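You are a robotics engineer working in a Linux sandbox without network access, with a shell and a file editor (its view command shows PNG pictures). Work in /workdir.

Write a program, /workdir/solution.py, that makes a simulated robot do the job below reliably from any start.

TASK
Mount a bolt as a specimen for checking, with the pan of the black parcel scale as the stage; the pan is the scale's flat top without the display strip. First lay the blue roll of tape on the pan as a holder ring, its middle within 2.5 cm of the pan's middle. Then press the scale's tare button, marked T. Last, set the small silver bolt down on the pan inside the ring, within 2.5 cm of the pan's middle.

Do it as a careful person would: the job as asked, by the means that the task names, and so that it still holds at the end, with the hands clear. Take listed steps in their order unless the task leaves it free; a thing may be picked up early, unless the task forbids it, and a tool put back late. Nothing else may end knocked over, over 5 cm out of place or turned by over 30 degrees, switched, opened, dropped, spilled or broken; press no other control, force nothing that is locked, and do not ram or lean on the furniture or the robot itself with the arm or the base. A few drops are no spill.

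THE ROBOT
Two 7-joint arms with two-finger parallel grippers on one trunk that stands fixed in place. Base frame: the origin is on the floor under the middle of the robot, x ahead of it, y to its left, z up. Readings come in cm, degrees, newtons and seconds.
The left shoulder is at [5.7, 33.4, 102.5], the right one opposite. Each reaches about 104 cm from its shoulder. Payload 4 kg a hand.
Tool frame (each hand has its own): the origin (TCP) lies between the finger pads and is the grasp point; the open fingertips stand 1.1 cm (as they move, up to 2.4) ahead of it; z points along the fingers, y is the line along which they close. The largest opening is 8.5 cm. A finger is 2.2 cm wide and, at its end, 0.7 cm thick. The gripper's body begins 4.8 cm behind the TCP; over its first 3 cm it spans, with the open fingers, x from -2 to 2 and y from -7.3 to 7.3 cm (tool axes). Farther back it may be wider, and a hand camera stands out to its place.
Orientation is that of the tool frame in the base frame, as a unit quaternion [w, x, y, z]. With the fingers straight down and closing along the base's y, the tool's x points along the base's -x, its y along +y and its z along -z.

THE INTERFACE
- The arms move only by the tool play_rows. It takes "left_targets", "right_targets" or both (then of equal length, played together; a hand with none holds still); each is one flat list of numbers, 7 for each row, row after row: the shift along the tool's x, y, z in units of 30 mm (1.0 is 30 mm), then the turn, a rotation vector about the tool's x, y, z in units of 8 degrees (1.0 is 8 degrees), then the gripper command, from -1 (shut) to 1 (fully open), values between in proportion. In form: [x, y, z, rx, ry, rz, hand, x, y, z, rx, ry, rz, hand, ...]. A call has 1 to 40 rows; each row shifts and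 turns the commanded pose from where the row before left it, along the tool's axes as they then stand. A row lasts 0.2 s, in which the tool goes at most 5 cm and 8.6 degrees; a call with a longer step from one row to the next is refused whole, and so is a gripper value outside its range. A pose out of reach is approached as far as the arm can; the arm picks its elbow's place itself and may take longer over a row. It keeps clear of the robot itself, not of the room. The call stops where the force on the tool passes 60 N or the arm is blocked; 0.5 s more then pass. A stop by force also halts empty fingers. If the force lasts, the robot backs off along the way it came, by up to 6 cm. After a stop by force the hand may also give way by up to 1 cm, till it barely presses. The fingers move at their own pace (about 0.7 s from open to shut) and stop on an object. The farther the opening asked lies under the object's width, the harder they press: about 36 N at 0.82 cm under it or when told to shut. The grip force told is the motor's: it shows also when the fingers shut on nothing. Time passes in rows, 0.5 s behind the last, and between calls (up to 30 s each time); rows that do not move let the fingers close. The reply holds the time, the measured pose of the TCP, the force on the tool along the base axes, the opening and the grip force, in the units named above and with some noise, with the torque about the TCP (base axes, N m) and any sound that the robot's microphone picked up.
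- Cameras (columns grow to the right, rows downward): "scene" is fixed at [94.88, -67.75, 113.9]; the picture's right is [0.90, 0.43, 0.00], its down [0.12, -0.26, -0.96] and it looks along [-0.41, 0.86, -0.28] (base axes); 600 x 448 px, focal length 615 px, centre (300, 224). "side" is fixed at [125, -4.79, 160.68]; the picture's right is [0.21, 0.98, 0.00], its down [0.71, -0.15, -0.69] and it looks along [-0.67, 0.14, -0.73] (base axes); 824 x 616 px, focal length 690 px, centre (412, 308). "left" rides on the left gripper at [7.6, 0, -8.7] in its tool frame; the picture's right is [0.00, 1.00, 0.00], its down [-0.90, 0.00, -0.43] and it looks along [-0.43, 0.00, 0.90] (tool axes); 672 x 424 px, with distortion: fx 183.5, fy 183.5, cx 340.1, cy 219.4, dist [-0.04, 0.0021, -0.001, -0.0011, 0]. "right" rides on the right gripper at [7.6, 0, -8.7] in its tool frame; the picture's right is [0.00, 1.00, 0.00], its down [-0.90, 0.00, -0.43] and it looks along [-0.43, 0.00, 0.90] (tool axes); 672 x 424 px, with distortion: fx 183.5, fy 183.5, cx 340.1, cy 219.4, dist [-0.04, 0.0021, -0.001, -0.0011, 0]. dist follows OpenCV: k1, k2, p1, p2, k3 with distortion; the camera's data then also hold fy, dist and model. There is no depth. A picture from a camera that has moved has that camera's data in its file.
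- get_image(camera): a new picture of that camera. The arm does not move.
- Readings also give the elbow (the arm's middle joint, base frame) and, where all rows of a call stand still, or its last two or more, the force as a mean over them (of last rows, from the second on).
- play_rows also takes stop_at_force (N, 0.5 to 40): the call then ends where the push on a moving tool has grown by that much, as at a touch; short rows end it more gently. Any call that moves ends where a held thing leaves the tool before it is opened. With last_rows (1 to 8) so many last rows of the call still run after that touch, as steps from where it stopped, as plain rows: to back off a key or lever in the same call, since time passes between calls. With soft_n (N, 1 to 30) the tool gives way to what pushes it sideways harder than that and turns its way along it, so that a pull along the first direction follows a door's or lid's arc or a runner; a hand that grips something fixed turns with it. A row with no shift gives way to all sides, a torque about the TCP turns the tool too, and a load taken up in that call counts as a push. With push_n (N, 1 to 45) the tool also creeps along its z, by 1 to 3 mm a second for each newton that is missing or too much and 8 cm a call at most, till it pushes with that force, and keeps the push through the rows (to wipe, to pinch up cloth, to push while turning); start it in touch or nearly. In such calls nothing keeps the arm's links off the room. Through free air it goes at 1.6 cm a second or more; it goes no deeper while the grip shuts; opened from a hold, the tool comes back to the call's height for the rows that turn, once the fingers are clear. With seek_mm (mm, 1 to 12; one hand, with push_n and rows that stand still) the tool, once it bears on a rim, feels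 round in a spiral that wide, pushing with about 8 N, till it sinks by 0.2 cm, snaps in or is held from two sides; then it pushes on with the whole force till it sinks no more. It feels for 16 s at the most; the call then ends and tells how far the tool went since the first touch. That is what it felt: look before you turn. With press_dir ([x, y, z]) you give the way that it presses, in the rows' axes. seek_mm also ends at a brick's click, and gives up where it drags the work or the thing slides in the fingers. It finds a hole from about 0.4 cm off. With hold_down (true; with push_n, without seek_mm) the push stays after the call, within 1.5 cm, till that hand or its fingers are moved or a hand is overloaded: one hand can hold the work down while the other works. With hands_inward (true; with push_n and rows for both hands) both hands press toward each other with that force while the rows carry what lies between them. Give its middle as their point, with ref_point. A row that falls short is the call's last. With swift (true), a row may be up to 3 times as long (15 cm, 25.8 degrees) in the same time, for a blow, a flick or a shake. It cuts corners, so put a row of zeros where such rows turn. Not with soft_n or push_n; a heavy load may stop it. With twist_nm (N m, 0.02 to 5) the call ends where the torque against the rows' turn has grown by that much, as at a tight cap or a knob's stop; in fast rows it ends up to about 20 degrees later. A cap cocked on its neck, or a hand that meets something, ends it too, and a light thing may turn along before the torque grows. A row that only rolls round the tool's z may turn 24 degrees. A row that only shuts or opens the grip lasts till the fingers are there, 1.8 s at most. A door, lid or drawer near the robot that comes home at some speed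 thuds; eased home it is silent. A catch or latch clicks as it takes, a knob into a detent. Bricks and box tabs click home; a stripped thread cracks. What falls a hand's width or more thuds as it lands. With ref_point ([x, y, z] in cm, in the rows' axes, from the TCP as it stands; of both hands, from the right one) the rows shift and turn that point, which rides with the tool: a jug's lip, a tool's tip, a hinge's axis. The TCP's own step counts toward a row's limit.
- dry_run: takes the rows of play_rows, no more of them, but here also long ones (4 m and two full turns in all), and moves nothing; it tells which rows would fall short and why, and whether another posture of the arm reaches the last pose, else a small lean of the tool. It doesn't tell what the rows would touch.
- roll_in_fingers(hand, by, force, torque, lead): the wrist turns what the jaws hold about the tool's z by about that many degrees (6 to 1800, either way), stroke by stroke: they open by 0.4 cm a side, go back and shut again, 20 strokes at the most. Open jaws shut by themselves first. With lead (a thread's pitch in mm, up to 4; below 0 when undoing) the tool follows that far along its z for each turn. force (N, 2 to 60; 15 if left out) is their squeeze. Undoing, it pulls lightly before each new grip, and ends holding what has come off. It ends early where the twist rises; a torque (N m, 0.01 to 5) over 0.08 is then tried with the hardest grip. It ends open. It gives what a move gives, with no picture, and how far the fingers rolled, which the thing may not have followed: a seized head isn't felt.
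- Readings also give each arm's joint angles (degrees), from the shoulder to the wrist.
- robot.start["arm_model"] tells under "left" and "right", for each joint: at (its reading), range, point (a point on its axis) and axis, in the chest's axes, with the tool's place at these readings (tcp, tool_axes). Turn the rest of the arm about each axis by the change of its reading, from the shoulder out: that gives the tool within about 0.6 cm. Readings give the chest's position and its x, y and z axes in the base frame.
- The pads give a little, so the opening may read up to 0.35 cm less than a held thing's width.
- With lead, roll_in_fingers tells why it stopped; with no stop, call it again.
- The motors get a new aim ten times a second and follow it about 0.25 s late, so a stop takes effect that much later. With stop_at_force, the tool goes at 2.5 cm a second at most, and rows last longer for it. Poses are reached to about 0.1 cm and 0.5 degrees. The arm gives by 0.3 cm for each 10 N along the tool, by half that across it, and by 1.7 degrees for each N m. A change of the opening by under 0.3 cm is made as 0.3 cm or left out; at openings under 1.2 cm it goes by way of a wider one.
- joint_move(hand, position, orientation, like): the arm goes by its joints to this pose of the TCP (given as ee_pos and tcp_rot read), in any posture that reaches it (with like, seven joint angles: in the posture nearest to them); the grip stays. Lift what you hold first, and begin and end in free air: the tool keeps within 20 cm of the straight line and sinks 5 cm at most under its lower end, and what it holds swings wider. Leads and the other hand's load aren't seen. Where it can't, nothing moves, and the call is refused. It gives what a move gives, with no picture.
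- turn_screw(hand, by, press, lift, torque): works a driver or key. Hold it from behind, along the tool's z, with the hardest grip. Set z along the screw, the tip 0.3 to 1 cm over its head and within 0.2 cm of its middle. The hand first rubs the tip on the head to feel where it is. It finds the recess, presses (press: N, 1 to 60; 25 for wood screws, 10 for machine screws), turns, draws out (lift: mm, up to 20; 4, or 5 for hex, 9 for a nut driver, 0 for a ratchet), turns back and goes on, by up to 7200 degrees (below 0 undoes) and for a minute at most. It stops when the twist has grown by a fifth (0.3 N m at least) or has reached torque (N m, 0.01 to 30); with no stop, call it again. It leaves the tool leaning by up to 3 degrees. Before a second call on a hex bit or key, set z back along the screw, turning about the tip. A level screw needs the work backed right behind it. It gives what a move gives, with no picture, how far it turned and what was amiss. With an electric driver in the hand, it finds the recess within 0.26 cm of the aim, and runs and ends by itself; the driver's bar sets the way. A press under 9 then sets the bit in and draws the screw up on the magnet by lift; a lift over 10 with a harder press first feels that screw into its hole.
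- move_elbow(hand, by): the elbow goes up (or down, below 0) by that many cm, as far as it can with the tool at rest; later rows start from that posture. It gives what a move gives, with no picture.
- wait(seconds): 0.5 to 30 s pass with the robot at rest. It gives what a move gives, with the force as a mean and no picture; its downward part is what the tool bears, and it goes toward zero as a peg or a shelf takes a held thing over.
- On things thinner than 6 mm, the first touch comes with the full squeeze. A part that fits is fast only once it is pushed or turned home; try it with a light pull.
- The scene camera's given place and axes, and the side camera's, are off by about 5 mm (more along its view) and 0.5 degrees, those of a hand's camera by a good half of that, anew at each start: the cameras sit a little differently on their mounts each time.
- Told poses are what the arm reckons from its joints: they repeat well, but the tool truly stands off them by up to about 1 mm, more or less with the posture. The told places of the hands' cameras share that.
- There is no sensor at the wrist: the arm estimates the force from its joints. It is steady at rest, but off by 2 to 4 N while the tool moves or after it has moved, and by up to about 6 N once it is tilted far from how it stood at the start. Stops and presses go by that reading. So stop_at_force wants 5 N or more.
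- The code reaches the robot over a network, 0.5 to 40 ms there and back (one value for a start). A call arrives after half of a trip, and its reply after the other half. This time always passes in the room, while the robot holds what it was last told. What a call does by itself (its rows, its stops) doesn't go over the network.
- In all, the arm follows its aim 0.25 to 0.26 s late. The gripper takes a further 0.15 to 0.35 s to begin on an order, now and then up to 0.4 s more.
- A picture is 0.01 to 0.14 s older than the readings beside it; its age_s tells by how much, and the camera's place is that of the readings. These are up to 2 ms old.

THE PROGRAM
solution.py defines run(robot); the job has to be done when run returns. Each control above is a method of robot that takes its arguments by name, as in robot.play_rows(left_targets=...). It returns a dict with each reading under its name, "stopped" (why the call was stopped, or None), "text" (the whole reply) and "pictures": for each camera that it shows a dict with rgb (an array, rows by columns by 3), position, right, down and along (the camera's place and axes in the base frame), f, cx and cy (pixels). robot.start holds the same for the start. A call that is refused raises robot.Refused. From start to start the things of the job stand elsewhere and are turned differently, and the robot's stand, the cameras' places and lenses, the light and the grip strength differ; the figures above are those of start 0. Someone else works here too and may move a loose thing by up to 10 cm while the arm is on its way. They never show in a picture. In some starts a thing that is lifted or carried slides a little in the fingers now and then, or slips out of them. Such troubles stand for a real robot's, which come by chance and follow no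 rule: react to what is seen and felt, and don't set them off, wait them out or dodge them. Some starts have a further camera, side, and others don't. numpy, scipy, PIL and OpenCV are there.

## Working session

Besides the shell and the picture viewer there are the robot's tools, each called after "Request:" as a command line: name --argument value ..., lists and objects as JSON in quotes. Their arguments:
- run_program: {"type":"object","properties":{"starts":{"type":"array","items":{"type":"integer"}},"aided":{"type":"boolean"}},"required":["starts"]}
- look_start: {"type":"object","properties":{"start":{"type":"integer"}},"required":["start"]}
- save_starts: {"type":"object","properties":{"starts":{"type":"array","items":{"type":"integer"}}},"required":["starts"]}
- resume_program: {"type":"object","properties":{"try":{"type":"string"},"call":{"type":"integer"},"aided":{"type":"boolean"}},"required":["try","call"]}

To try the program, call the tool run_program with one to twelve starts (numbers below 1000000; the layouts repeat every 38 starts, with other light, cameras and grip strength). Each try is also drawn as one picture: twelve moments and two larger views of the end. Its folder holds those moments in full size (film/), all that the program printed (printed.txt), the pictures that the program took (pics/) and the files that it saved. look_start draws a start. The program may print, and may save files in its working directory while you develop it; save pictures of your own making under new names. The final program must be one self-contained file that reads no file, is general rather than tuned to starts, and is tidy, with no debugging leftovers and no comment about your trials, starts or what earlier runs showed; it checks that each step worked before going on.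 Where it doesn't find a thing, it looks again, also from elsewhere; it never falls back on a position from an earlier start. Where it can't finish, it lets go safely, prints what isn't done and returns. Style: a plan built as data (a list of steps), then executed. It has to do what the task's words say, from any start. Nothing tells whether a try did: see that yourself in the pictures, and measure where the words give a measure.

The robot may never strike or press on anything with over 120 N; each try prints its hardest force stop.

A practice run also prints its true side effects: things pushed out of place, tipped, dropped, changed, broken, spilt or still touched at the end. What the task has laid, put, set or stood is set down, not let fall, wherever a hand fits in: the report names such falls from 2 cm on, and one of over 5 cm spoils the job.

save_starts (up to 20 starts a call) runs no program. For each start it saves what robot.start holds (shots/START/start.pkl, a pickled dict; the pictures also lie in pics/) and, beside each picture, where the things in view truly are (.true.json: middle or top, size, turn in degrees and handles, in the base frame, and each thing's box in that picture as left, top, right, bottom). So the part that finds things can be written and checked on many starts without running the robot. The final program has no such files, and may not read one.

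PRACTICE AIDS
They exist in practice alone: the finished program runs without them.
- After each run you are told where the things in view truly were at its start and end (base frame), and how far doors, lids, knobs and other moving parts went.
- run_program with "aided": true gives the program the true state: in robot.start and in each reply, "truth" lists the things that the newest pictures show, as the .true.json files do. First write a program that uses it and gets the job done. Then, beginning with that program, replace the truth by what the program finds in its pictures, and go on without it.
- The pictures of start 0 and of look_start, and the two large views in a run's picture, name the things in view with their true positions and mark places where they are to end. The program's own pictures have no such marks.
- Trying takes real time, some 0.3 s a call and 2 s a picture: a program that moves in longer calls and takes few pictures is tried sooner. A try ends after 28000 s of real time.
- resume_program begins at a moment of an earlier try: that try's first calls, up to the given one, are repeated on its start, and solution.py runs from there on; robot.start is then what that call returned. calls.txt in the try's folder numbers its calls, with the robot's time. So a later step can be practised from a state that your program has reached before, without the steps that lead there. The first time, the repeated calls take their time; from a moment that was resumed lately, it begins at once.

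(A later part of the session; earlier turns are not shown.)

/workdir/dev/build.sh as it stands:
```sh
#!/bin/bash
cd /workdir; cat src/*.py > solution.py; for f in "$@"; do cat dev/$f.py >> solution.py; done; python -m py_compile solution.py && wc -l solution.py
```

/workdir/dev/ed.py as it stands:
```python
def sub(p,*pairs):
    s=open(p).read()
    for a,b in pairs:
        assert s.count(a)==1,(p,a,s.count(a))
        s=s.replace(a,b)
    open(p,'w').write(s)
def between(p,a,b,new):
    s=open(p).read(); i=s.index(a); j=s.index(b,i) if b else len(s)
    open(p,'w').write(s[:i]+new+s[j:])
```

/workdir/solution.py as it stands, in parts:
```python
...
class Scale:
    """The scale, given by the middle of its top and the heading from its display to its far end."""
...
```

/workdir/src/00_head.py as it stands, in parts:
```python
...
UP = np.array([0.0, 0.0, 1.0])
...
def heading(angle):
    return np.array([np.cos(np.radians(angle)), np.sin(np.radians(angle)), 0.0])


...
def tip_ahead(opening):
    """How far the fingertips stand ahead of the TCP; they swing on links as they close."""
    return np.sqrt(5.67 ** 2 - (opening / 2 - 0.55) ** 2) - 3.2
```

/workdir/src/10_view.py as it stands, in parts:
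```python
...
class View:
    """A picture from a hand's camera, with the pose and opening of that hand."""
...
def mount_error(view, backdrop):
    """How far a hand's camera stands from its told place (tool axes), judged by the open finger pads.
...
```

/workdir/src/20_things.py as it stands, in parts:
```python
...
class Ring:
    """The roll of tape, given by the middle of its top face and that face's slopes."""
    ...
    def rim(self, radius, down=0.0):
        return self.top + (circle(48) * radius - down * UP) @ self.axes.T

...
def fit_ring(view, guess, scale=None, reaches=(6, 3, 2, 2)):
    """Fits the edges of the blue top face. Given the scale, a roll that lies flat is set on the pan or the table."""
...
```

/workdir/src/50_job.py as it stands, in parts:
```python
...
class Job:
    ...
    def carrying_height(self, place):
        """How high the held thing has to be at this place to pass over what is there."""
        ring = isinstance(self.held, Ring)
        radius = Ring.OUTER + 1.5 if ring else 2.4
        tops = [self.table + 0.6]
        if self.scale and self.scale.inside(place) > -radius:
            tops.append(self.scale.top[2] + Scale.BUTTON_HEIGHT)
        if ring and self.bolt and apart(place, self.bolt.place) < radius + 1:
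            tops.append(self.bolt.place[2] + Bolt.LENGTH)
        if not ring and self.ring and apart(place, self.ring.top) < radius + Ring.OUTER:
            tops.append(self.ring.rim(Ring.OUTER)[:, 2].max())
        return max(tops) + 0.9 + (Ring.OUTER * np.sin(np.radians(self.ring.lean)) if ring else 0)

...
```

View /workdir/v/a.png

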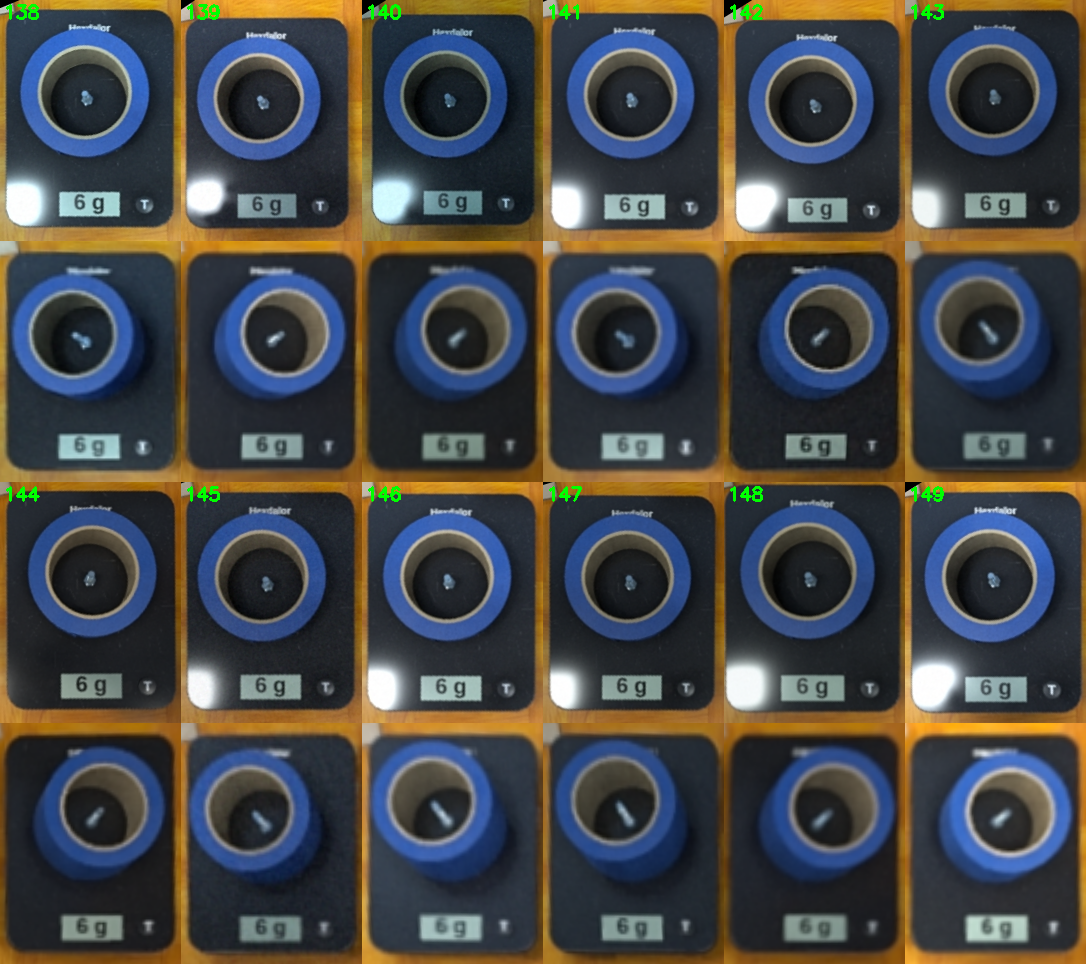

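View /workdir/runs/014_start138/film.png

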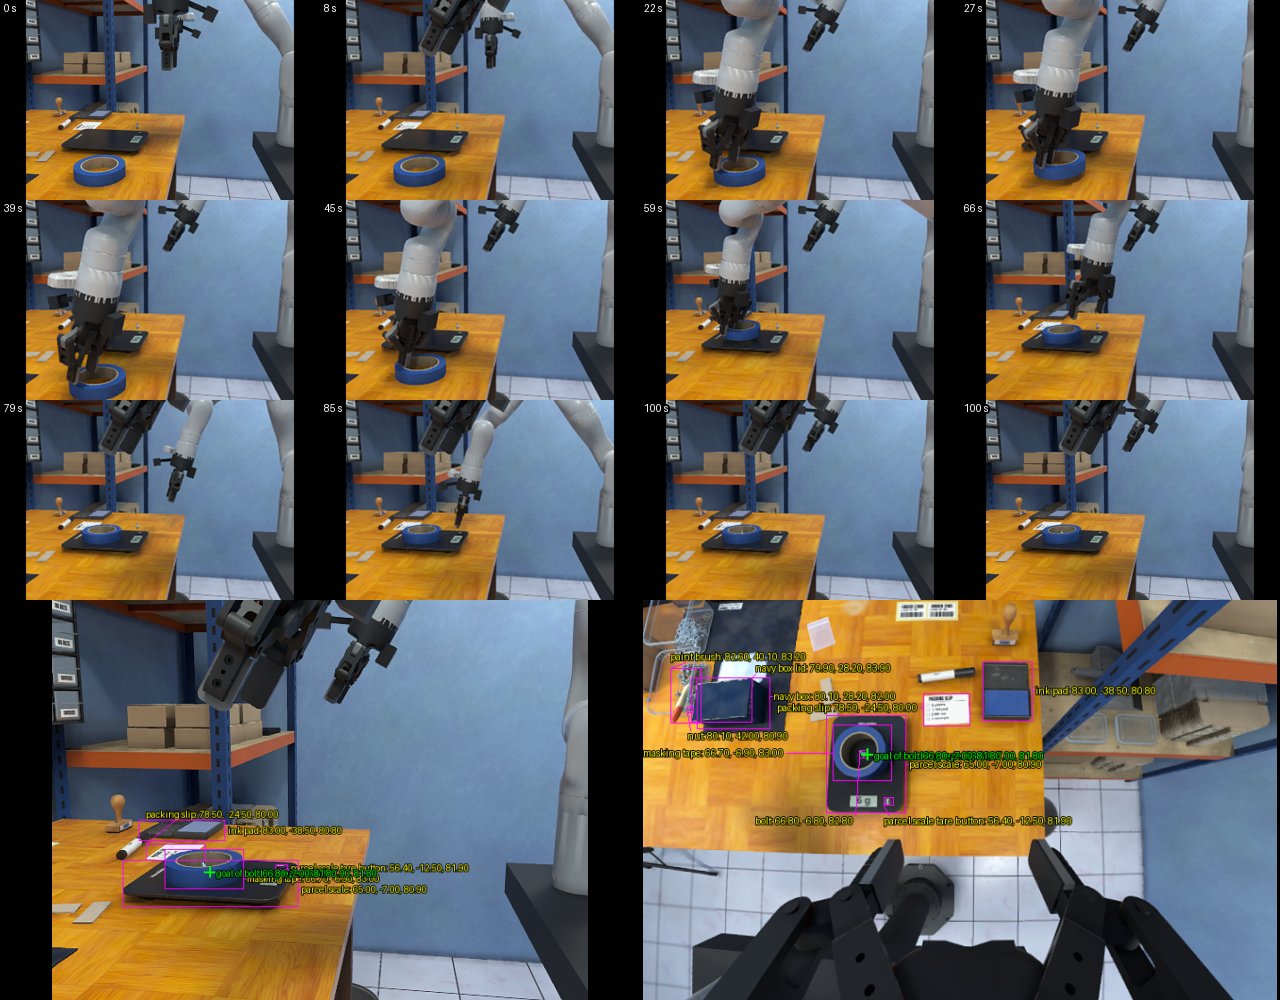

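Request:
run_program --starts '[150,151,4021,17388,52907,130444,271828,314159,500003,662607,808017,999331]'

```text
start 150: the program ran to its end; ended at 71 s after 43 calls; force stops 0; side effects: none; picture: runs/015_start150/film.png
truly, at the start (base frame, cm): masking tape middle [65.0, 18.0, 81.2], turned -90.0 degrees; parcel scale pan top [71.8, -2.0, 81.8], turned -90.0 degrees; parcel scale tare button middle [61.4, -7.5, 81.9], slid to -0.0 (shut 0.0, open 0.2); bolt middle [65.0, -19.0, 81.0], turned -90.0 degrees; parcel scale middle [70.0, -2.0, 80.9], turned -90.0 degrees; cardboard offcut middle [82.5, 10.0, 80.1], turned -80.0 degrees; navy box lid middle [84.9, 33.2, 83.9], turned to -0.0 degrees (shut 0.0, open 150.0); navy box middle [85.1, 33.2, 82.0], turned -88.0 degrees
truly, at the end (base frame, cm): masking tape middle [71.8, -1.9, 83.0], turned -103.0 degrees; parcel scale pan top [71.8, -2.0, 81.8], turned -90.0 degrees; parcel scale tare button middle [61.4, -7.5, 81.9], slid to -0.0 (shut 0.0, open 0.2); bolt middle [71.8, -1.9, 82.8], turned -90.0 degrees; navy box lid middle [84.9, 33.2, 83.9], turned to -0.0 degrees (shut 0.0, open 150.0); parcel scale middle [70.0, -2.0, 80.9], turned -90.0 degrees; navy box middle [85.1, 33.2, 82.0], turned -88.0 degrees; packing slip middle [83.5, -19.5, 80.0], turned -87.0 degrees
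truly, parts that move: parcel scale tare button slides from 0 (shut) to 2 (open) mm: -0 at the start, -0 to 1.1 on the way, -0 at the end; navy box lid turns from 0 (shut) to 150 (open) degrees: -0 at the start, -0 to -0 on the way, -0 at the end
Done: the ring is 0.2 cm and the bolt 0.3 cm from the middle of the tared pan.

start 151: the program ran to its end; ended at 72 s after 43 calls; force stops 0; side effects: none; picture: runs/015_start151/film.png
truly, at the start (base frame, cm): masking tape middle [75.0, 23.0, 81.2], turned -90.0 degrees; parcel scale pan top [81.8, 3.0, 81.8], turned -90.0 degrees; parcel scale tare button middle [71.4, -2.5, 81.9], slid to -0.0 (shut 0.0, open 0.2); bolt middle [75.0, -14.0, 81.0], turned -90.0 degrees; parcel scale middle [80.0, 3.0, 80.9], turned -90.0 degrees
truly, at the end (base frame, cm): masking tape middle [81.8, 3.0, 83.0], turned -104.0 degrees; parcel scale pan top [81.8, 3.0, 81.8], turned -90.0 degrees; parcel scale tare button middle [71.4, -2.5, 81.9], slid to -0.0 (shut 0.0, open 0.2); bolt middle [82.0, 3.0, 82.8], turned -83.0 degrees
truly, parts that move: parcel scale tare button slides from 0 (shut) to 2 (open) mm: -0 at the start, -0 to 1.3 on the way, -0 at the end; navy box lid turns from 0 (shut) to 150 (open) degrees: -0 at the start, -0 to -0 on the way, -0 at the end
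Done: the ring is 0.5 cm and the bolt 0.4 cm from the middle of the tared pan.

start 4021: the program ran to its end; ended at 70 s after 43 calls; force stops 0; side effects: none; picture: runs/015_start4021/film.png
truly, at the start (base frame, cm): masking tape middle [70.0, 13.0, 81.2], turned -90.0 degrees; parcel scale pan top [76.8, -7.0, 81.8], turned -90.0 degrees; parcel scale tare button middle [66.4, -12.5, 81.9], slid to -0.0 (shut 0.0, open 0.2); bolt middle [70.0, -24.0, 81.0], turned -90.0 degrees; parcel scale middle [75.0, -7.0, 80.9], turned -90.0 degrees
truly, at the end (base frame, cm): masking tape middle [76.9, -7.0, 83.0], turned -102.0 degrees; parcel scale pan top [76.8, -7.0, 81.8], turned -90.0 degrees; parcel scale tare button middle [66.4, -12.5, 81.9], slid to -0.0 (shut 0.0, open 0.2); bolt middle [76.9, -6.9, 82.8], turned -80.0 degrees; parcel scale middle [75.0, -7.0, 80.9], turned -90.0 degrees
truly, parts that move: parcel scale tare button slides from 0 (shut) to 2 (open) mm: -0 at the start, -0 to 1.3 on the way, -0 at the end; navy box lid turns from 0 (shut) to 150 (open) degrees: -0 at the start, -0 to -0 on the way, -0 at the end
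Done: the ring is 0.0 cm and the bolt 0.3 cm from the middle of the tared pan.

start 17388: the program ran to its end; ended at 76 s after 49 calls; force stops 0; side effects: none; picture: runs/015_start17388/film.png
truly, at the start (base frame, cm): masking tape middle [80.0, 28.0, 81.2], turned -90.0 degrees; parcel scale pan top [86.8, 8.0, 81.8], turned -90.0 degrees; parcel scale tare button middle [76.4, 2.5, 81.9], slid to -0.0 (shut 0.0, open 0.2); bolt middle [80.0, -9.0, 81.0], turned -90.0 degrees
truly, at the end (base frame, cm): masking tape middle [86.7, 8.2, 83.0], turned -107.0 degrees; parcel scale pan top [86.8, 8.0, 81.8], turned -90.0 degrees; parcel scale tare button middle [76.4, 2.5, 81.9], slid to -0.0 (shut 0.0, open 0.2); bolt middle [86.7, 7.9, 82.8], turned -85.0 degrees
truly, parts that move: parcel scale tare button slides from 0 (shut) to 2 (open) mm: -0 at the start, -0 to 0.7 on the way, -0 at the end; navy box lid turns from 0 (shut) to 150 (open) degrees: -0 at the start, -0 to -0 on the way, -0 at the end
Done: the ring is 0.4 cm and the bolt 0.2 cm from the middle of the tared pan.

start 52907: the program ran to its end; ended at 71 s after 43 calls; force stops 0; side effects: none; picture: runs/015_start52907/film.png
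truly, at the start (base frame, cm): masking tape middle [70.0, 13.0, 81.2], turned -90.0 degrees; parcel scale pan top [76.8, -7.0, 81.8], turned -90.0 degrees; parcel scale tare button middle [66.4, -12.5, 81.9], slid to -0.0 (shut 0.0, open 0.2); bolt middle [70.0, -24.0, 81.0], turned -90.0 degrees; parcel scale middle [75.0, -7.0, 80.9], turned -90.0 degrees; navy box lid middle [89.9, 28.2, 83.9], turned to -0.0 degrees (shut 0.0, open 150.0)
truly, at the end (base frame, cm): masking tape middle [76.8, -6.9, 83.0], turned -104.0 degrees; parcel scale pan top [76.8, -7.0, 81.8], turned -90.0 degrees; parcel scale tare button middle [66.4, -12.5, 81.9], slid to -0.0 (shut 0.0, open 0.2); bolt middle [76.9, -6.9, 82.8], turned -83.0 degrees; parcel scale middle [75.0, -7.0, 80.9], turned -90.0 degrees
truly, parts that move: parcel scale tare button slides from 0 (shut) to 2 (open) mm: -0 at the start, -0 to 1.1 on the way, -0 at the end; navy box lid turns from 0 (shut) to 150 (open) degrees: -0 at the start, -0 to -0 on the way, -0 at the end
Done: the ring is 0.3 cm and the bolt 0.3 cm from the middle of the tared pan.

start 130444: the program ran to its end; ended at 75 s after 49 calls; force stops 0; side effects: none; picture: runs/015_start130444/film.png
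truly, at the start (base frame, cm): masking tape middle [65.0, 28.0, 81.2], turned -90.0 degrees; parcel scale pan top [71.8, 8.0, 81.8], turned -90.0 degrees; parcel scale tare button middle [61.4, 2.5, 81.9], slid to -0.0 (shut 0.0, open 0.2); bolt middle [65.0, -9.0, 81.0], turned -90.0 degrees; parcel scale middle [70.0, 8.0, 80.9], turned -90.0 degrees
truly, at the end (base frame, cm): masking tape middle [71.9, 8.0, 83.0], turned -111.0 degrees; parcel scale pan top [71.8, 8.0, 81.8], turned -90.0 degrees; parcel scale tare button middle [61.4, 2.5, 81.9], slid to -0.0 (shut 0.0, open 0.2); bolt middle [72.0, 8.1, 82.8], turned -80.0 degrees; parcel scale middle [70.0, 8.0, 80.9], turned -90.0 degrees; cardboard offcut middle [82.5, 20.0, 80.1], turned -80.0 degrees; navy box lid middle [84.9, 43.2, 83.9], turned to -0.0 degrees (shut 0.0, open 150.0)
truly, parts that move: parcel scale tare button slides from 0 (shut) to 2 (open) mm: -0 at the start, -0 to 1.4 on the way, -0 at the end; navy box lid turns from 0 (shut) to 150 (open) degrees: -0 at the start, -0 to -0 on the way, -0 at the end
Done: the ring is 0.0 cm and the bolt 0.3 cm from the middle of the tared pan.

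start 271828: the program ran to its end; ended at 71 s after 43 calls; force stops 0; side effects: none; picture: runs/015_start271828/film.png
truly, at the start (base frame, cm): masking tape middle [65.0, 18.0, 81.2], turned -90.0 degrees; parcel scale pan top [71.8, -2.0, 81.8], turned -90.0 degrees; parcel scale tare button middle [61.4, -7.5, 81.9], slid to -0.0 (shut 0.0, open 0.2); bolt middle [65.0, -19.0, 81.0], turned -90.0 degrees; parcel scale middle [70.0, -2.0, 80.9], turned -90.0 degrees; cardboard offcut middle [82.5, 10.0, 80.1], turned -80.0 degrees; navy box lid middle [84.9, 33.2, 83.9], turned to -0.0 degrees (shut 0.0, open 150.0); navy box middle [85.1, 33.2, 82.0], turned -88.0 degrees; packing slip middle [83.5, -19.5, 80.0], turned -87.0 degrees; cardboard offcut middle [88.6, 9.8, 80.1], turned 15.0 degrees
truly, at the end (base frame, cm): masking tape middle [71.7, -1.8, 83.0], turned -102.0 degrees; parcel scale pan top [71.8, -2.0, 81.8], turned -90.0 degrees; parcel scale tare button middle [61.4, -7.5, 81.9], slid to -0.0 (shut 0.0, open 0.2); bolt middle [71.8, -1.9, 82.8], turned -90.0 degrees; navy box lid middle [84.9, 33.2, 83.9], turned to -0.0 degrees (shut 0.0, open 150.0); parcel scale middle [70.0, -2.0, 80.9], turned -90.0 degrees; navy box middle [85.1, 33.2, 82.0], turned -88.0 degrees; packing slip middle [83.5, -19.5, 80.0], turned -87.0 degrees
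truly, parts that move: parcel scale tare button slides from 0 (shut) to 2 (open) mm: -0 at the start, -0 to 1.2 on the way, -0 at the end; navy box lid turns from 0 (shut) to 150 (open) degrees: -0 at the start, -0 to -0 on the way, -0 at the end
Done: the ring is 0.4 cm and the bolt 0.4 cm from the middle of the tared pan.

start 314159: the program ran to its end; ended at 70 s after 43 calls; force stops 0; side effects: none; picture: runs/015_start314159/film.png
truly, at the start (base frame, cm): masking tape middle [65.0, 18.0, 81.2], turned -90.0 degrees; parcel scale pan top [71.8, -2.0, 81.8], turned -90.0 degrees; parcel scale tare button middle [61.4, -7.5, 81.9], slid to -0.0 (shut 0.0, open 0.2); bolt middle [65.0, -19.0, 81.0], turned -90.0 degrees; parcel scale middle [70.0, -2.0, 80.9], turned -90.0 degrees; packing slip middle [83.5, -19.5, 80.0], turned -87.0 degrees; ink pad middle [88.0, -33.5, 80.8], turned -90.0 degrees
truly, at the end (base frame, cm): masking tape middle [71.9, -1.9, 83.0], turned -104.0 degrees; parcel scale pan top [71.8, -2.0, 81.8], turned -90.0 degrees; parcel scale tare button middle [61.4, -7.5, 81.9], slid to -0.0 (shut 0.0, open 0.2); bolt middle [71.7, -2.1, 82.8], turned -88.0 degrees; navy box lid middle [84.9, 33.2, 83.9], turned to -0.0 degrees (shut 0.0, open 150.0); parcel scale middle [70.0, -2.0, 80.9], turned -90.0 degrees; navy box middle [85.1, 33.2, 82.0], turned -88.0 degrees; packing slip middle [83.5, -19.5, 80.0], turned -87.0 degrees
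truly, parts that move: parcel scale tare button slides from 0 (shut) to 2 (open) mm: -0 at the start, -0 to 1.1 on the way, -0 at the end; navy box lid turns from 0 (shut) to 150 (open) degrees: -0 at the start, -0 to -0 on the way, -0 at the end
Done: the ring is 0.5 cm and the bolt 0.1 cm from the middle of the tared pan.

start 500003: the program ran to its end; ended at 70 s after 43 calls; force stops 0; side effects: none; picture: runs/015_start500003/film.png
truly, at the start (base frame, cm): masking tape middle [75.0, 23.0, 81.2], turned -90.0 degrees; parcel scale pan top [81.8, 3.0, 81.8], turned -90.0 degrees; parcel scale tare button middle [71.4, -2.5, 81.9], slid to -0.0 (shut 0.0, open 0.2); bolt middle [75.0, -14.0, 81.0], turned -90.0 degrees
truly, at the end (base frame, cm): masking tape middle [81.9, 3.0, 83.0], turned -103.0 degrees; parcel scale pan top [81.8, 3.0, 81.8], turned -90.0 degrees; parcel scale tare button middle [71.4, -2.5, 81.9], slid to -0.0 (shut 0.0, open 0.2); bolt middle [81.9, 3.0, 82.8], turned -83.0 degrees
truly, parts that move: parcel scale tare button slides from 0 (shut) to 2 (open) mm: -0 at the start, -0 to 0.8 on the way, -0 at the end; navy box lid turns from 0 (shut) to 150 (open) degrees: -0 at the start, -0 to -0 on the way, -0 at the end
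Done: the ring is 0.1 cm and the bolt 0.3 cm from the middle of the tared pan.

start 662607: the program ran to its end; ended at 73 s after 43 calls; force stops 0; side effects: none; picture: runs/015_start662607/film.png
truly, at the start (base frame, cm): masking tape middle [70.0, 28.0, 81.2], turned -90.0 degrees; parcel scale pan top [76.8, 8.0, 81.8], turned -90.0 degrees; parcel scale tare button middle [66.4, 2.5, 81.9], slid to -0.0 (shut 0.0, open 0.2); bolt middle [70.0, -9.0, 81.0], turned -90.0 degrees; parcel scale middle [75.0, 8.0, 80.9], turned -90.0 degrees
truly, at the end (base frame, cm): masking tape middle [76.7, 6.6, 83.0], turned -103.0 degrees; parcel scale pan top [76.9, 6.7, 81.8], turned -87.0 degrees; parcel scale tare button middle [66.8, 0.6, 81.9], slid to -0.0 (shut 0.0, open 0.2); bolt middle [77.1, 6.8, 82.8], turned -81.0 degrees; parcel scale middle [75.1, 6.6, 80.9], turned -87.0 degrees
truly, parts that move: parcel scale tare button slides from 0 (shut) to 2 (open) mm: -0 at the start, -0 to 1.5 on the way, -0 at the end; navy box lid turns from 0 (shut) to 150 (open) degrees: -0 at the start, -0 to -0 on the way, -0 at the end
Done: the ring is 0.3 cm and the bolt 0.5 cm from the middle of the tared pan.

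start 808017: the program ran to its end; ended at 70 s after 43 calls; force stops 0; side effects: none; picture: runs/015_start808017/film.png
truly, at the start (base frame, cm): masking tape middle [65.0, 28.0, 81.2], turned -90.0 degrees; parcel scale pan top [71.8, 8.0, 81.8], turned -90.0 degrees; parcel scale tare button middle [61.4, 2.5, 81.9], slid to -0.0 (shut 0.0, open 0.2); bolt middle [65.0, -9.0, 81.0], turned -90.0 degrees; parcel scale middle [70.0, 8.0, 80.9], turned -90.0 degrees; cardboard offcut middle [82.5, 20.0, 80.1], turned -80.0 degrees
truly, at the end (base frame, cm): masking tape middle [71.8, 8.1, 83.0], turned -105.0 degrees; parcel scale pan top [71.8, 8.0, 81.8], turned -90.0 degrees; parcel scale tare button middle [61.4, 2.5, 81.9], slid to -0.0 (shut 0.0, open 0.2); bolt middle [71.9, 8.1, 82.8], turned -80.0 degrees; parcel scale middle [70.0, 8.0, 80.9], turned -90.0 degrees; cardboard offcut middle [82.5, 20.0, 80.1], turned -80.0 degrees; navy box lid middle [84.9, 43.2, 83.9], turned to -0.0 degrees (shut 0.0, open 150.0)
truly, parts that move: parcel scale tare button slides from 0 (shut) to 2 (open) mm: -0 at the start, -0 to 1.6 on the way, -0 at the end; navy box lid turns from 0 (shut) to 150 (open) degrees: -0 at the start, -0 to -0 on the way, -0 at the end
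Done: the ring is 0.1 cm and the bolt 0.3 cm from the middle of the tared pan.

start 999331: the program ran to its end; ended at 81 s after 54 calls; force stops 0; side effects: none; picture: runs/015_start999331/film.png
truly, at the start (base frame, cm): masking tape middle [60.0, 18.0, 81.2], turned -90.0 degrees; parcel scale pan top [66.8, -2.0, 81.8], turned -90.0 degrees; parcel scale tare button middle [56.4, -7.5, 81.9], slid to -0.0 (shut 0.0, open 0.2); bolt middle [60.0, -19.0, 81.0], turned -90.0 degrees; parcel scale middle [65.0, -2.0, 80.9], turned -90.0 degrees; packing slip middle [78.5, -19.5, 80.0], turned -87.0 degrees; ink pad middle [83.0, -33.5, 80.8], turned -90.0 degrees; navy box lid middle [79.9, 33.2, 83.9], turned to -0.0 degrees (shut 0.0, open 150.0); cardboard offcut middle [77.5, 10.0, 80.1], turned -80.0 degrees; navy box middle [80.1, 33.2, 82.0], turned -88.0 degrees; marker pen middle [86.5, -19.5, 80.9], turned -82.0 degrees; cardboard offcut middle [83.6, 9.8, 80.1], turned 15.0 degrees; nut middle [80.0, 45.7, 80.4], turned -133.0 degrees
truly, at the end (base frame, cm): masking tape middle [66.7, -2.1, 83.0], turned -107.0 degrees; parcel scale pan top [66.8, -2.0, 81.8], turned -90.0 degrees; parcel scale tare button middle [56.4, -7.6, 81.9], slid to -0.0 (shut 0.0, open 0.2); bolt middle [67.0, -1.9, 82.8], turned -88.0 degrees; navy box lid middle [79.9, 33.2, 83.9], turned to -0.0 degrees (shut 0.0, open 150.0); navy box middle [80.1, 33.2, 82.0], turned -88.0 degrees; parcel scale middle [65.0, -2.0, 80.9], turned -90.0 degrees; packing slip middle [78.5, -19.5, 80.0], turned -87.0 degrees; ink pad middle [83.0, -33.5, 80.8], turned -90.0 degrees; cardboard offcut middle [77.5, 10.0, 80.1], turned -80.0 degrees; nut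 middle [80.0, 45.7, 80.4], turned -133.0 degrees; nut middle [81.0, 45.3, 80.4], turned -52.0 degrees; nut middle [80.9, 46.4, 80.4], turned -109.0 degrees
truly, parts that move: parcel scale tare button slides from 0 (shut) to 2 (open) mm: -0 at the start, -0 to 1.1 on the way, -0 at the end; navy box lid turns from 0 (shut) to 150 (open) degrees: -0 at the start, -0 to -0 on the way, -0 at the end
lay ring: stopped in row 10 (left hand): the held thing left the tool
Done: the ring is 0.1 cm and the bolt 0.4 cm from the middle of the tared pan.
```

```bash
cd /workdir && cat runs/015_start662607/calls.txt | head -30 | tr '\n' ';'; ls runs/015_start662607/pics/*.png | xargs -n1 basename | tr '\n' ' '; python - <<'E'
import cv2,numpy as np,glob
r='runs/015_start662607/pics/'
fs=sorted(f for f in glob.glob(r+'*_left.png'))[2:8]
print(fs)
ims=[cv2.imread(f) for f in fs]
cv2.imwrite('v/a.png',np.vstack([np.hstack(ims[i:i+2]) for i in (0,2,4)]))
E
```

```text
1 9.0 s joint_move;2 17.4 s joint_move;3 17.4 s get_image;4 17.6 s get_image;5 20.7 s play_rows;6 20.7 s get_image;7 22.4 s play_rows;8 22.5 s get_image;9 24.4 s play_rows;10 25.8 s play_rows;11 26.7 s play_rows;12 26.8 s get_image;13 30.5 s play_rows;14 30.6 s get_image;15 33.3 s play_rows;16 34.4 s play_rows;17 35.3 s play_rows;18 36.9 s play_rows;19 37.0 s get_image;20 38.0 s play_rows;21 38.0 s get_image;22 40.2 s play_rows;23 40.3 s get_image;24 44.4 s play_rows;25 45.3 s play_rows;26 47.4 s play_rows;27 47.5 s get_image;28 49.6 s play_rows;29 49.7 s get_image;30 53.3 s play_rows;000_left.png 000_right.png 000_scene.png 000_side.png 005_left.png 006_right.png 008_left.png 011_left.png 015_left.png 018_left.png 024_left.png 026_left.png 028_left.png 033_left.png 036_left.png 040_right.png 045_right.png 051_right.png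 054_left.png ['runs/015_start662607/pics/008_left.png', 'runs/015_start662607/pics/011_left.png', 'runs/015_start662607/pics/015_left.png', 'runs/015_start662607/pics/018_left.png', 'runs/015_start662607/pics/024_left.png', 'runs/015_start662607/pics/026_left.png']
```

View /workdir/v/a.png

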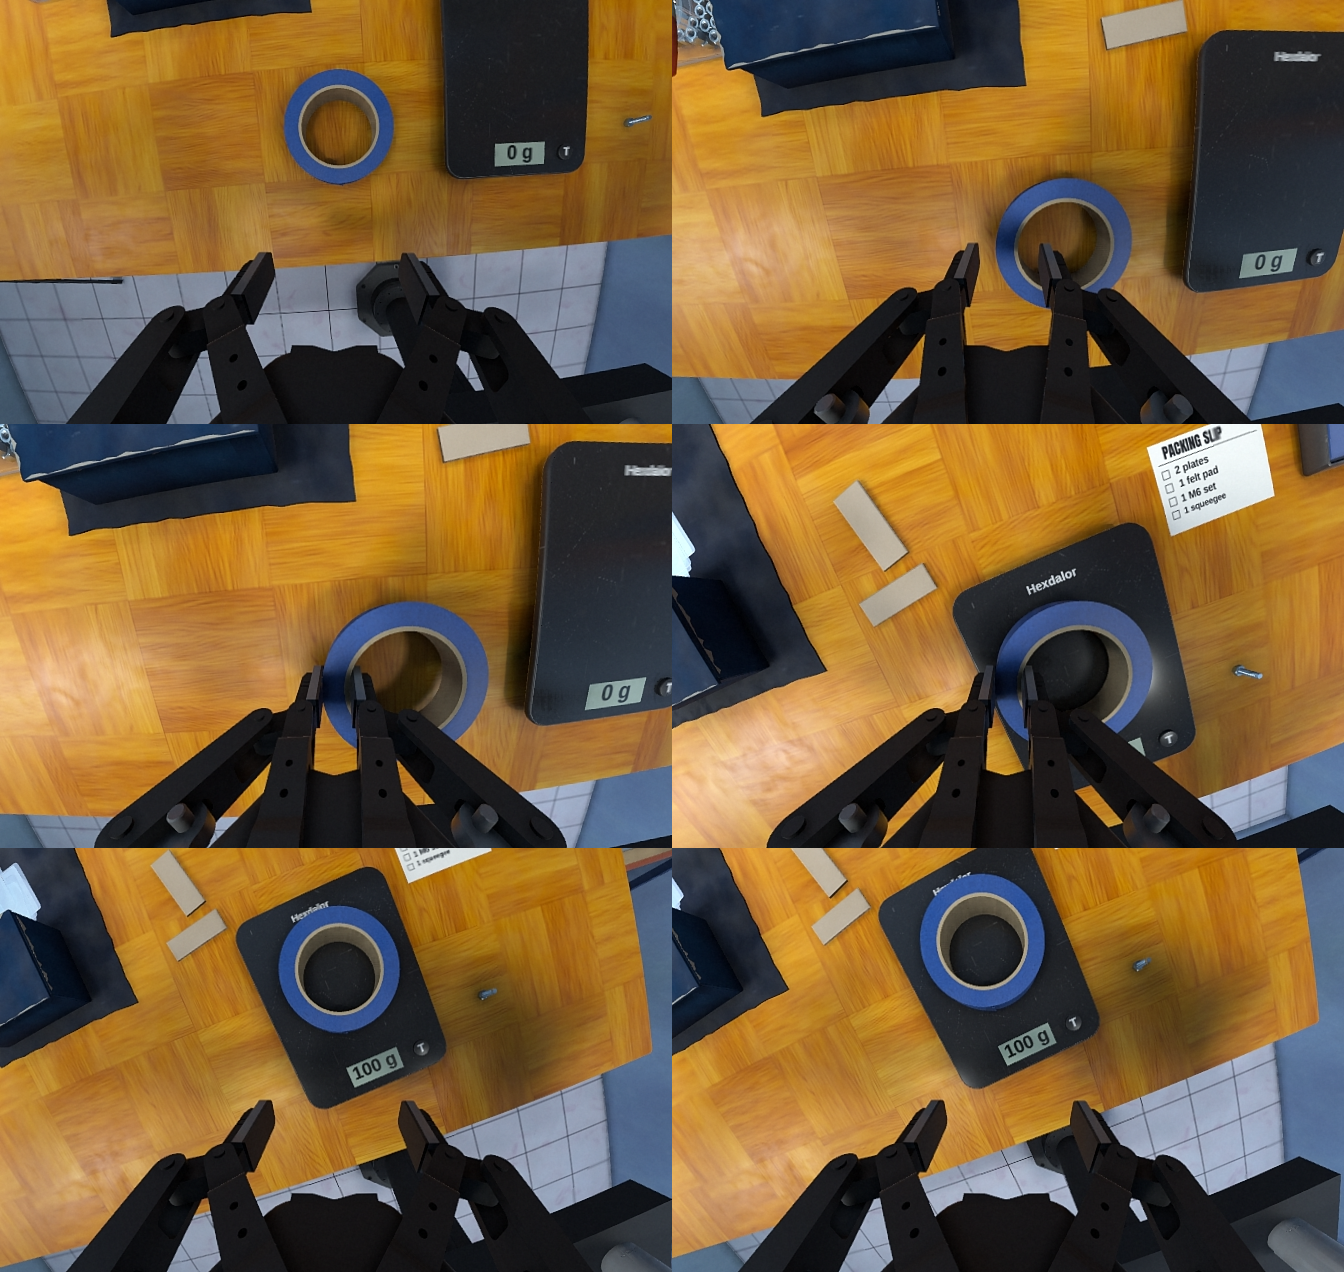

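View /workdir/runs/015_start662607/film.png

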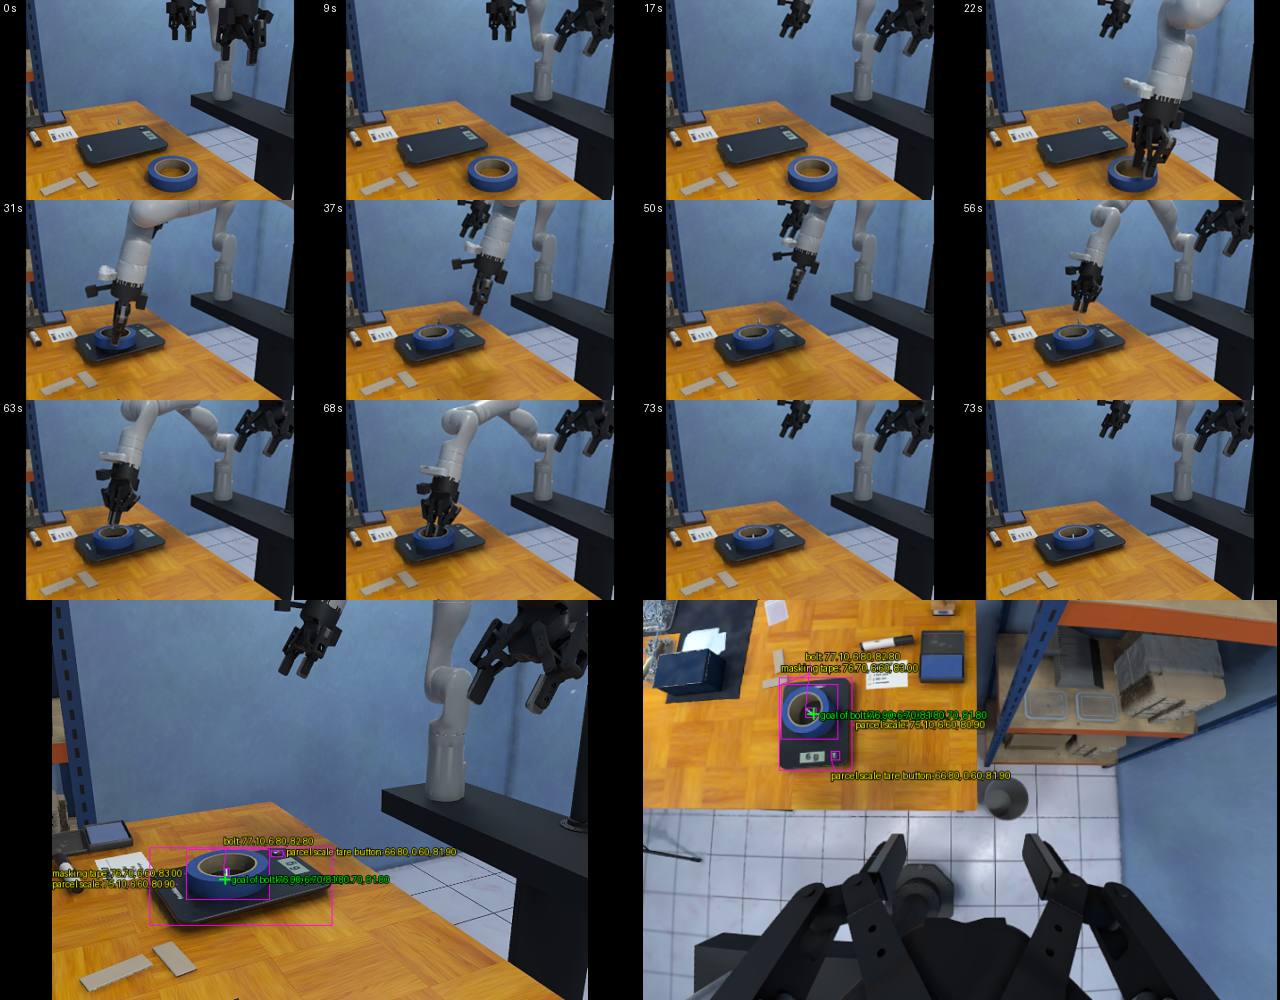

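```bash
cd /workdir && cat runs/015_start662607/pics/018_left.json; echo; cat > dev/held.py <<'E'
import sys,glob,json,cv2,numpy as np
exec(''.join(open(f).read() for f in sorted(glob.glob('/workdir/src/*.py'))))
np.set_printoptions(suppress=True,precision=2,linewidth=200)
CAM=np.array([[0,1,0],[-0.9006,0,-0.4346],[-0.4346,0,0.9006]])
def load(f,opening,err=(0,0,0)):
    p=json.load(open(f[:-3]+'json')); p['rgb']=cv2.imread(f)[...,::-1]
    A=np.array([p['right'],p['down'],p['along']]); tool=A.T@CAM
    tcp=np.array(p['position'])-tool@np.array([7.6,0,-8.7])
    return View(p,tcp,tool,opening,err)
if __name__=='__main__':
  for run in sys.argv[1:]:
    fs=sorted(f for f in glob.glob(run+'/pics/*.png') if f.endswith(('left.png','right.png')) and '000_' not in f)
    err={}
    for s in('left','right'):
        vs=[load(f,8.52) for f in fs if s in f][:2]
        err[s]=mount_error(vs[0],vs[0].rgb[...,0])
    out=[]
    for f in fs:
        s='left' if 'left' in f else 'right'
        v=load(f,1.8,err[s])
        if v.tcp[2]>87.0: continue
        tilt=np.degrees(np.arccos(-v.tool[2,2]))
        best=None
        for side in(1,-1):
            az=np.degrees(np.arctan2(v.tool[1,0],v.tool[0,0]))
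            lean=np.radians(tilt); sb=1.1*np.cos(lean)-np.tan(lean)
            corner=v.tcp+v.tool@(-1.1,0,tip_ahead(1.3))
            place=corner-(4.6*side*heading(az+90)-sb*heading(az)+0.6*UP)
            if place[2]>83.4: continue
            r=fit_ring(v,Ring(place+2.5*UP,np.zeros(2)),reaches=(12,8,5,3,2,2))
            if r and np.linalg.norm(r.place-place)<2.5:
                low=r.rim(5.6,2.5)[:,2].min()
                out.append(f"{f[-13:-4].strip('/')} z{place[2]:.1f} d{r.place[2]-place[2]:.1f} lean{r.lean:.0f} low{low-place[2]:.1f}")
    print(run.split('_')[-1],' | '.join(out))
E
python dev/held.py runs/01[2-5]_start*
```

```text
{"position": [82.76, 11.01, 96.58], "right": [-0.333, -0.9429, -0.0014], "down": [-0.9267, 0.3271, 0.1853], "along": [-0.1742, 0.063, -0.9827], "f": 183.5, "cx": 340.1, "cy": 219.4, "fy": 183.5, "dist": [-0.04, 0.0021, -0.001, -0.0011, 0], "model": "radial", "age_s": 0.039}
start114 023_left z81.5 d0.0 lean0 low-0.0 | 026_left z83.0 d0.0 lean1 low-0.0
start115 022_left z81.8 d-0.1 lean1 low-0.2 | 025_left z83.3 d-0.0 lean1 low-0.1
start116 015_left z81.7 d0.0 lean1 low-0.1 | 041_right z83.1 d0.0 lean0 low-0.0 | 043_right z83.1 d0.0 lean1 low-0.1
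start117 015_left z81.4 d0.1 lean1 low0.0 | 018_left z82.9 d0.1 lean0 low0.0 | 040_right z82.9 d0.3 lean1 low0.2 | 043_right z82.7 d0.3 lean4 low-0.1
start118 015_left z81.8 d-0.2 lean1 low-0.3
start119 015_left z81.6 d0.0 lean1 low-0.0 | 018_left z83.2 d0.1 lean1 low-0.0 | 039_left z82.9 d0.2 lean0 low0.1 | 041_left z82.9 d0.2 lean1 low0.1
start120 015_left z81.7 d-0.0 lean1 low-0.1 | 018_left z83.3 d0.1 lean2 low-0.1
start121 015_left z81.5 d-0.1 lean0 low-0.1 | 018_left z83.1 d-0.1 lean1 low-0.2
start122 019_left z81.6 d-0.1 lean1 low-0.1 | 021_left z83.1 d-0.0 lean0 low-0.1
start123 015_left z81.6 d-1.6 lean0 low-1.6 | 030_left z81.4 d-0.1 lean4 low-0.4
start124 019_left z81.5 d0.1 lean1 low0.0 | 021_left z82.9 d0.1 lean1 low-0.0
start125 015_left z81.6 d0.0 lean1 low-0.0 | 018_left z83.0 d0.0 lean1 low-0.1
start126 015_left z81.7 d-0.0 lean1 low-0.1 | 018_left z83.2 d-0.0 lean1 low-0.1
start127 015_left z81.6 d-0.1 lean1 low-0.1 | 018_left z83.3 d-0.0 lean1 low-0.1
start128 015_left z81.6 d-0.0 lean0 low-0.1 | 018_left z83.1 d-0.0 lean0 low-0.0
start129 023_left z81.8 d-0.1 lean1 low-0.2
start130 022_left z81.5 d-0.0 lean1 low-0.1
start131 017_right z81.7 d0.1 lean1 low0.0 | 020_right z83.1 d0.1 lean1 low0.0
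start132 022_left z81.5 d0.0 lean1 low-0.0 | 025_left z83.1 d0.0 lean2 low-0.1
start133 015_left z81.8 d-0.2 lean1 low-0.3
start134 019_left z81.4 d0.2 lean1 low0.1 | 021_left z83.0 d0.2 lean1 low0.1
start135 017_right z81.9 d-0.1 lean1 low-0.2
start136 015_left z81.4 d0.2 lean1 low0.1 | 018_left z82.8 d0.2 lean1 low0.1
start137 015_left z81.6 d-0.1 lean0 low-0.1 | 018_left z83.3 d-0.1 lean1 low-0.2
start138 015_left z81.6 d-1.5 lean0 low-1.6 | 035_left z81.6 d0.0 lean1 low-0.1 | 048_left z81.5 d0.1 lean1 low-0.0 | 051_left z83.1 d0.2 lean3 low-0.1
start139 015_left z81.8 d-0.2 lean1 low-0.3 | 024_left z83.2 d-2.0 lean13 low-3.2
start140 026_left z81.8 d-0.2 lean1 low-0.3
start141 022_left z81.8 d0.1 lean1 low-0.1 | 025_left z83.1 d0.1 lean1 low-0.0
start142 021_left z81.7 d-0.2 lean0 low-0.2
start143 023_left z81.5 d-0.0 lean1 low-0.1 | 026_left z83.1 d0.0 lean1 low-0.1
start144 015_left z81.5 d-0.0 lean0 low-0.1 | 018_left z83.2 d0.0 lean1 low-0.1
start145 016_left z81.8 d-0.2 lean1 low-0.3
start146 015_left z81.6 d-0.1 lean1 low-0.2 | 018_left z83.4 d-0.0 lean1 low-0.1
start147 015_left z81.6 d-0.3 lean0 low-0.3
start148 015_left z81.6 d-0.2 lean1 low-0.3 | 024_left z83.3 d-1.8 lean14 low-3.1
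start149 015_left z81.3 d0.2 lean1 low0.1 | 018_left z82.8 d0.2 lean4 low-0.1
start130444 022_left z81.6 d0.0 lean0 low-0.0 | 025_left z83.2 d0.0 lean1 low-0.0
start150 015_left z81.8 d-0.4 lean1 low-0.4
start151 015_left z81.6 d0.1 lean1 low-0.0 | 018_left z83.0 d0.1 lean2 low-0.1
start17388 023_left z81.9 d-0.2 lean1 low-0.3
start271828 015_left z81.6 d-0.1 lean1 low-0.2 | 018_left z83.3 d-0.0 lean5 low-0.5
start314159 015_left z81.7 d-0.2 lean1 low-0.2
start4021 016_left z81.4 d-0.1 lean0 low-0.1 | 018_left z83.1 d-0.1 lean1 low-0.1
start500003 015_left z81.4 d0.1 lean1 low0.0 | 018_left z82.9 d0.1 lean1 low0.0
start52907 015_left z81.6 d0.0 lean0 low-0.0 | 018_left z83.1 d0.1 lean1 low-0.0
start662607 015_left z81.4 d0.1 lean1 low-0.0 | 018_left z82.9 d-0.6 lean4 low-1.0
start808017 015_left z81.5 d0.1 lean0 low0.0 | 018_left z82.9 d0.1 lean0 low0.0
start999331 015_left z81.4 d0.2 lean0 low0.1 | 028_left z83.0 d0.3 lean1 low0.2 | 031_left z82.6 d0.3 lean1 low0.2
```

```bash
cd /workdir && cp solution.py dev/solution_v48.py && python - <<'E'
import sys; sys.path.insert(0,'dev')
from ed import *
sub('src/50_job.py',("""        radius = Ring.OUTER + 1.5 if ring else 2.4
""","""        radius = Ring.OUTER + 1.5 if ring else 2.4
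        sag = 1.1 if ring else 0.0  # a roll that sinks in the fingers must not drag the scale along
"""),("tops.append(self.scale.top[2] + Scale.BUTTON_HEIGHT)","tops.append(self.scale.top[2] + Scale.BUTTON_HEIGHT + sag)"))
E
dev/build.sh; diff dev/solution_v48.py solution.py
```

```text
1212 solution.py
994a995
>         sag = 1.1 if ring else 0.0  # a roll that sinks in the fingers must not drag the scale along
997c998
<             tops.append(self.scale.top[2] + Scale.BUTTON_HEIGHT)
---
>             tops.append(self.scale.top[2] + Scale.BUTTON_HEIGHT + sag)
```

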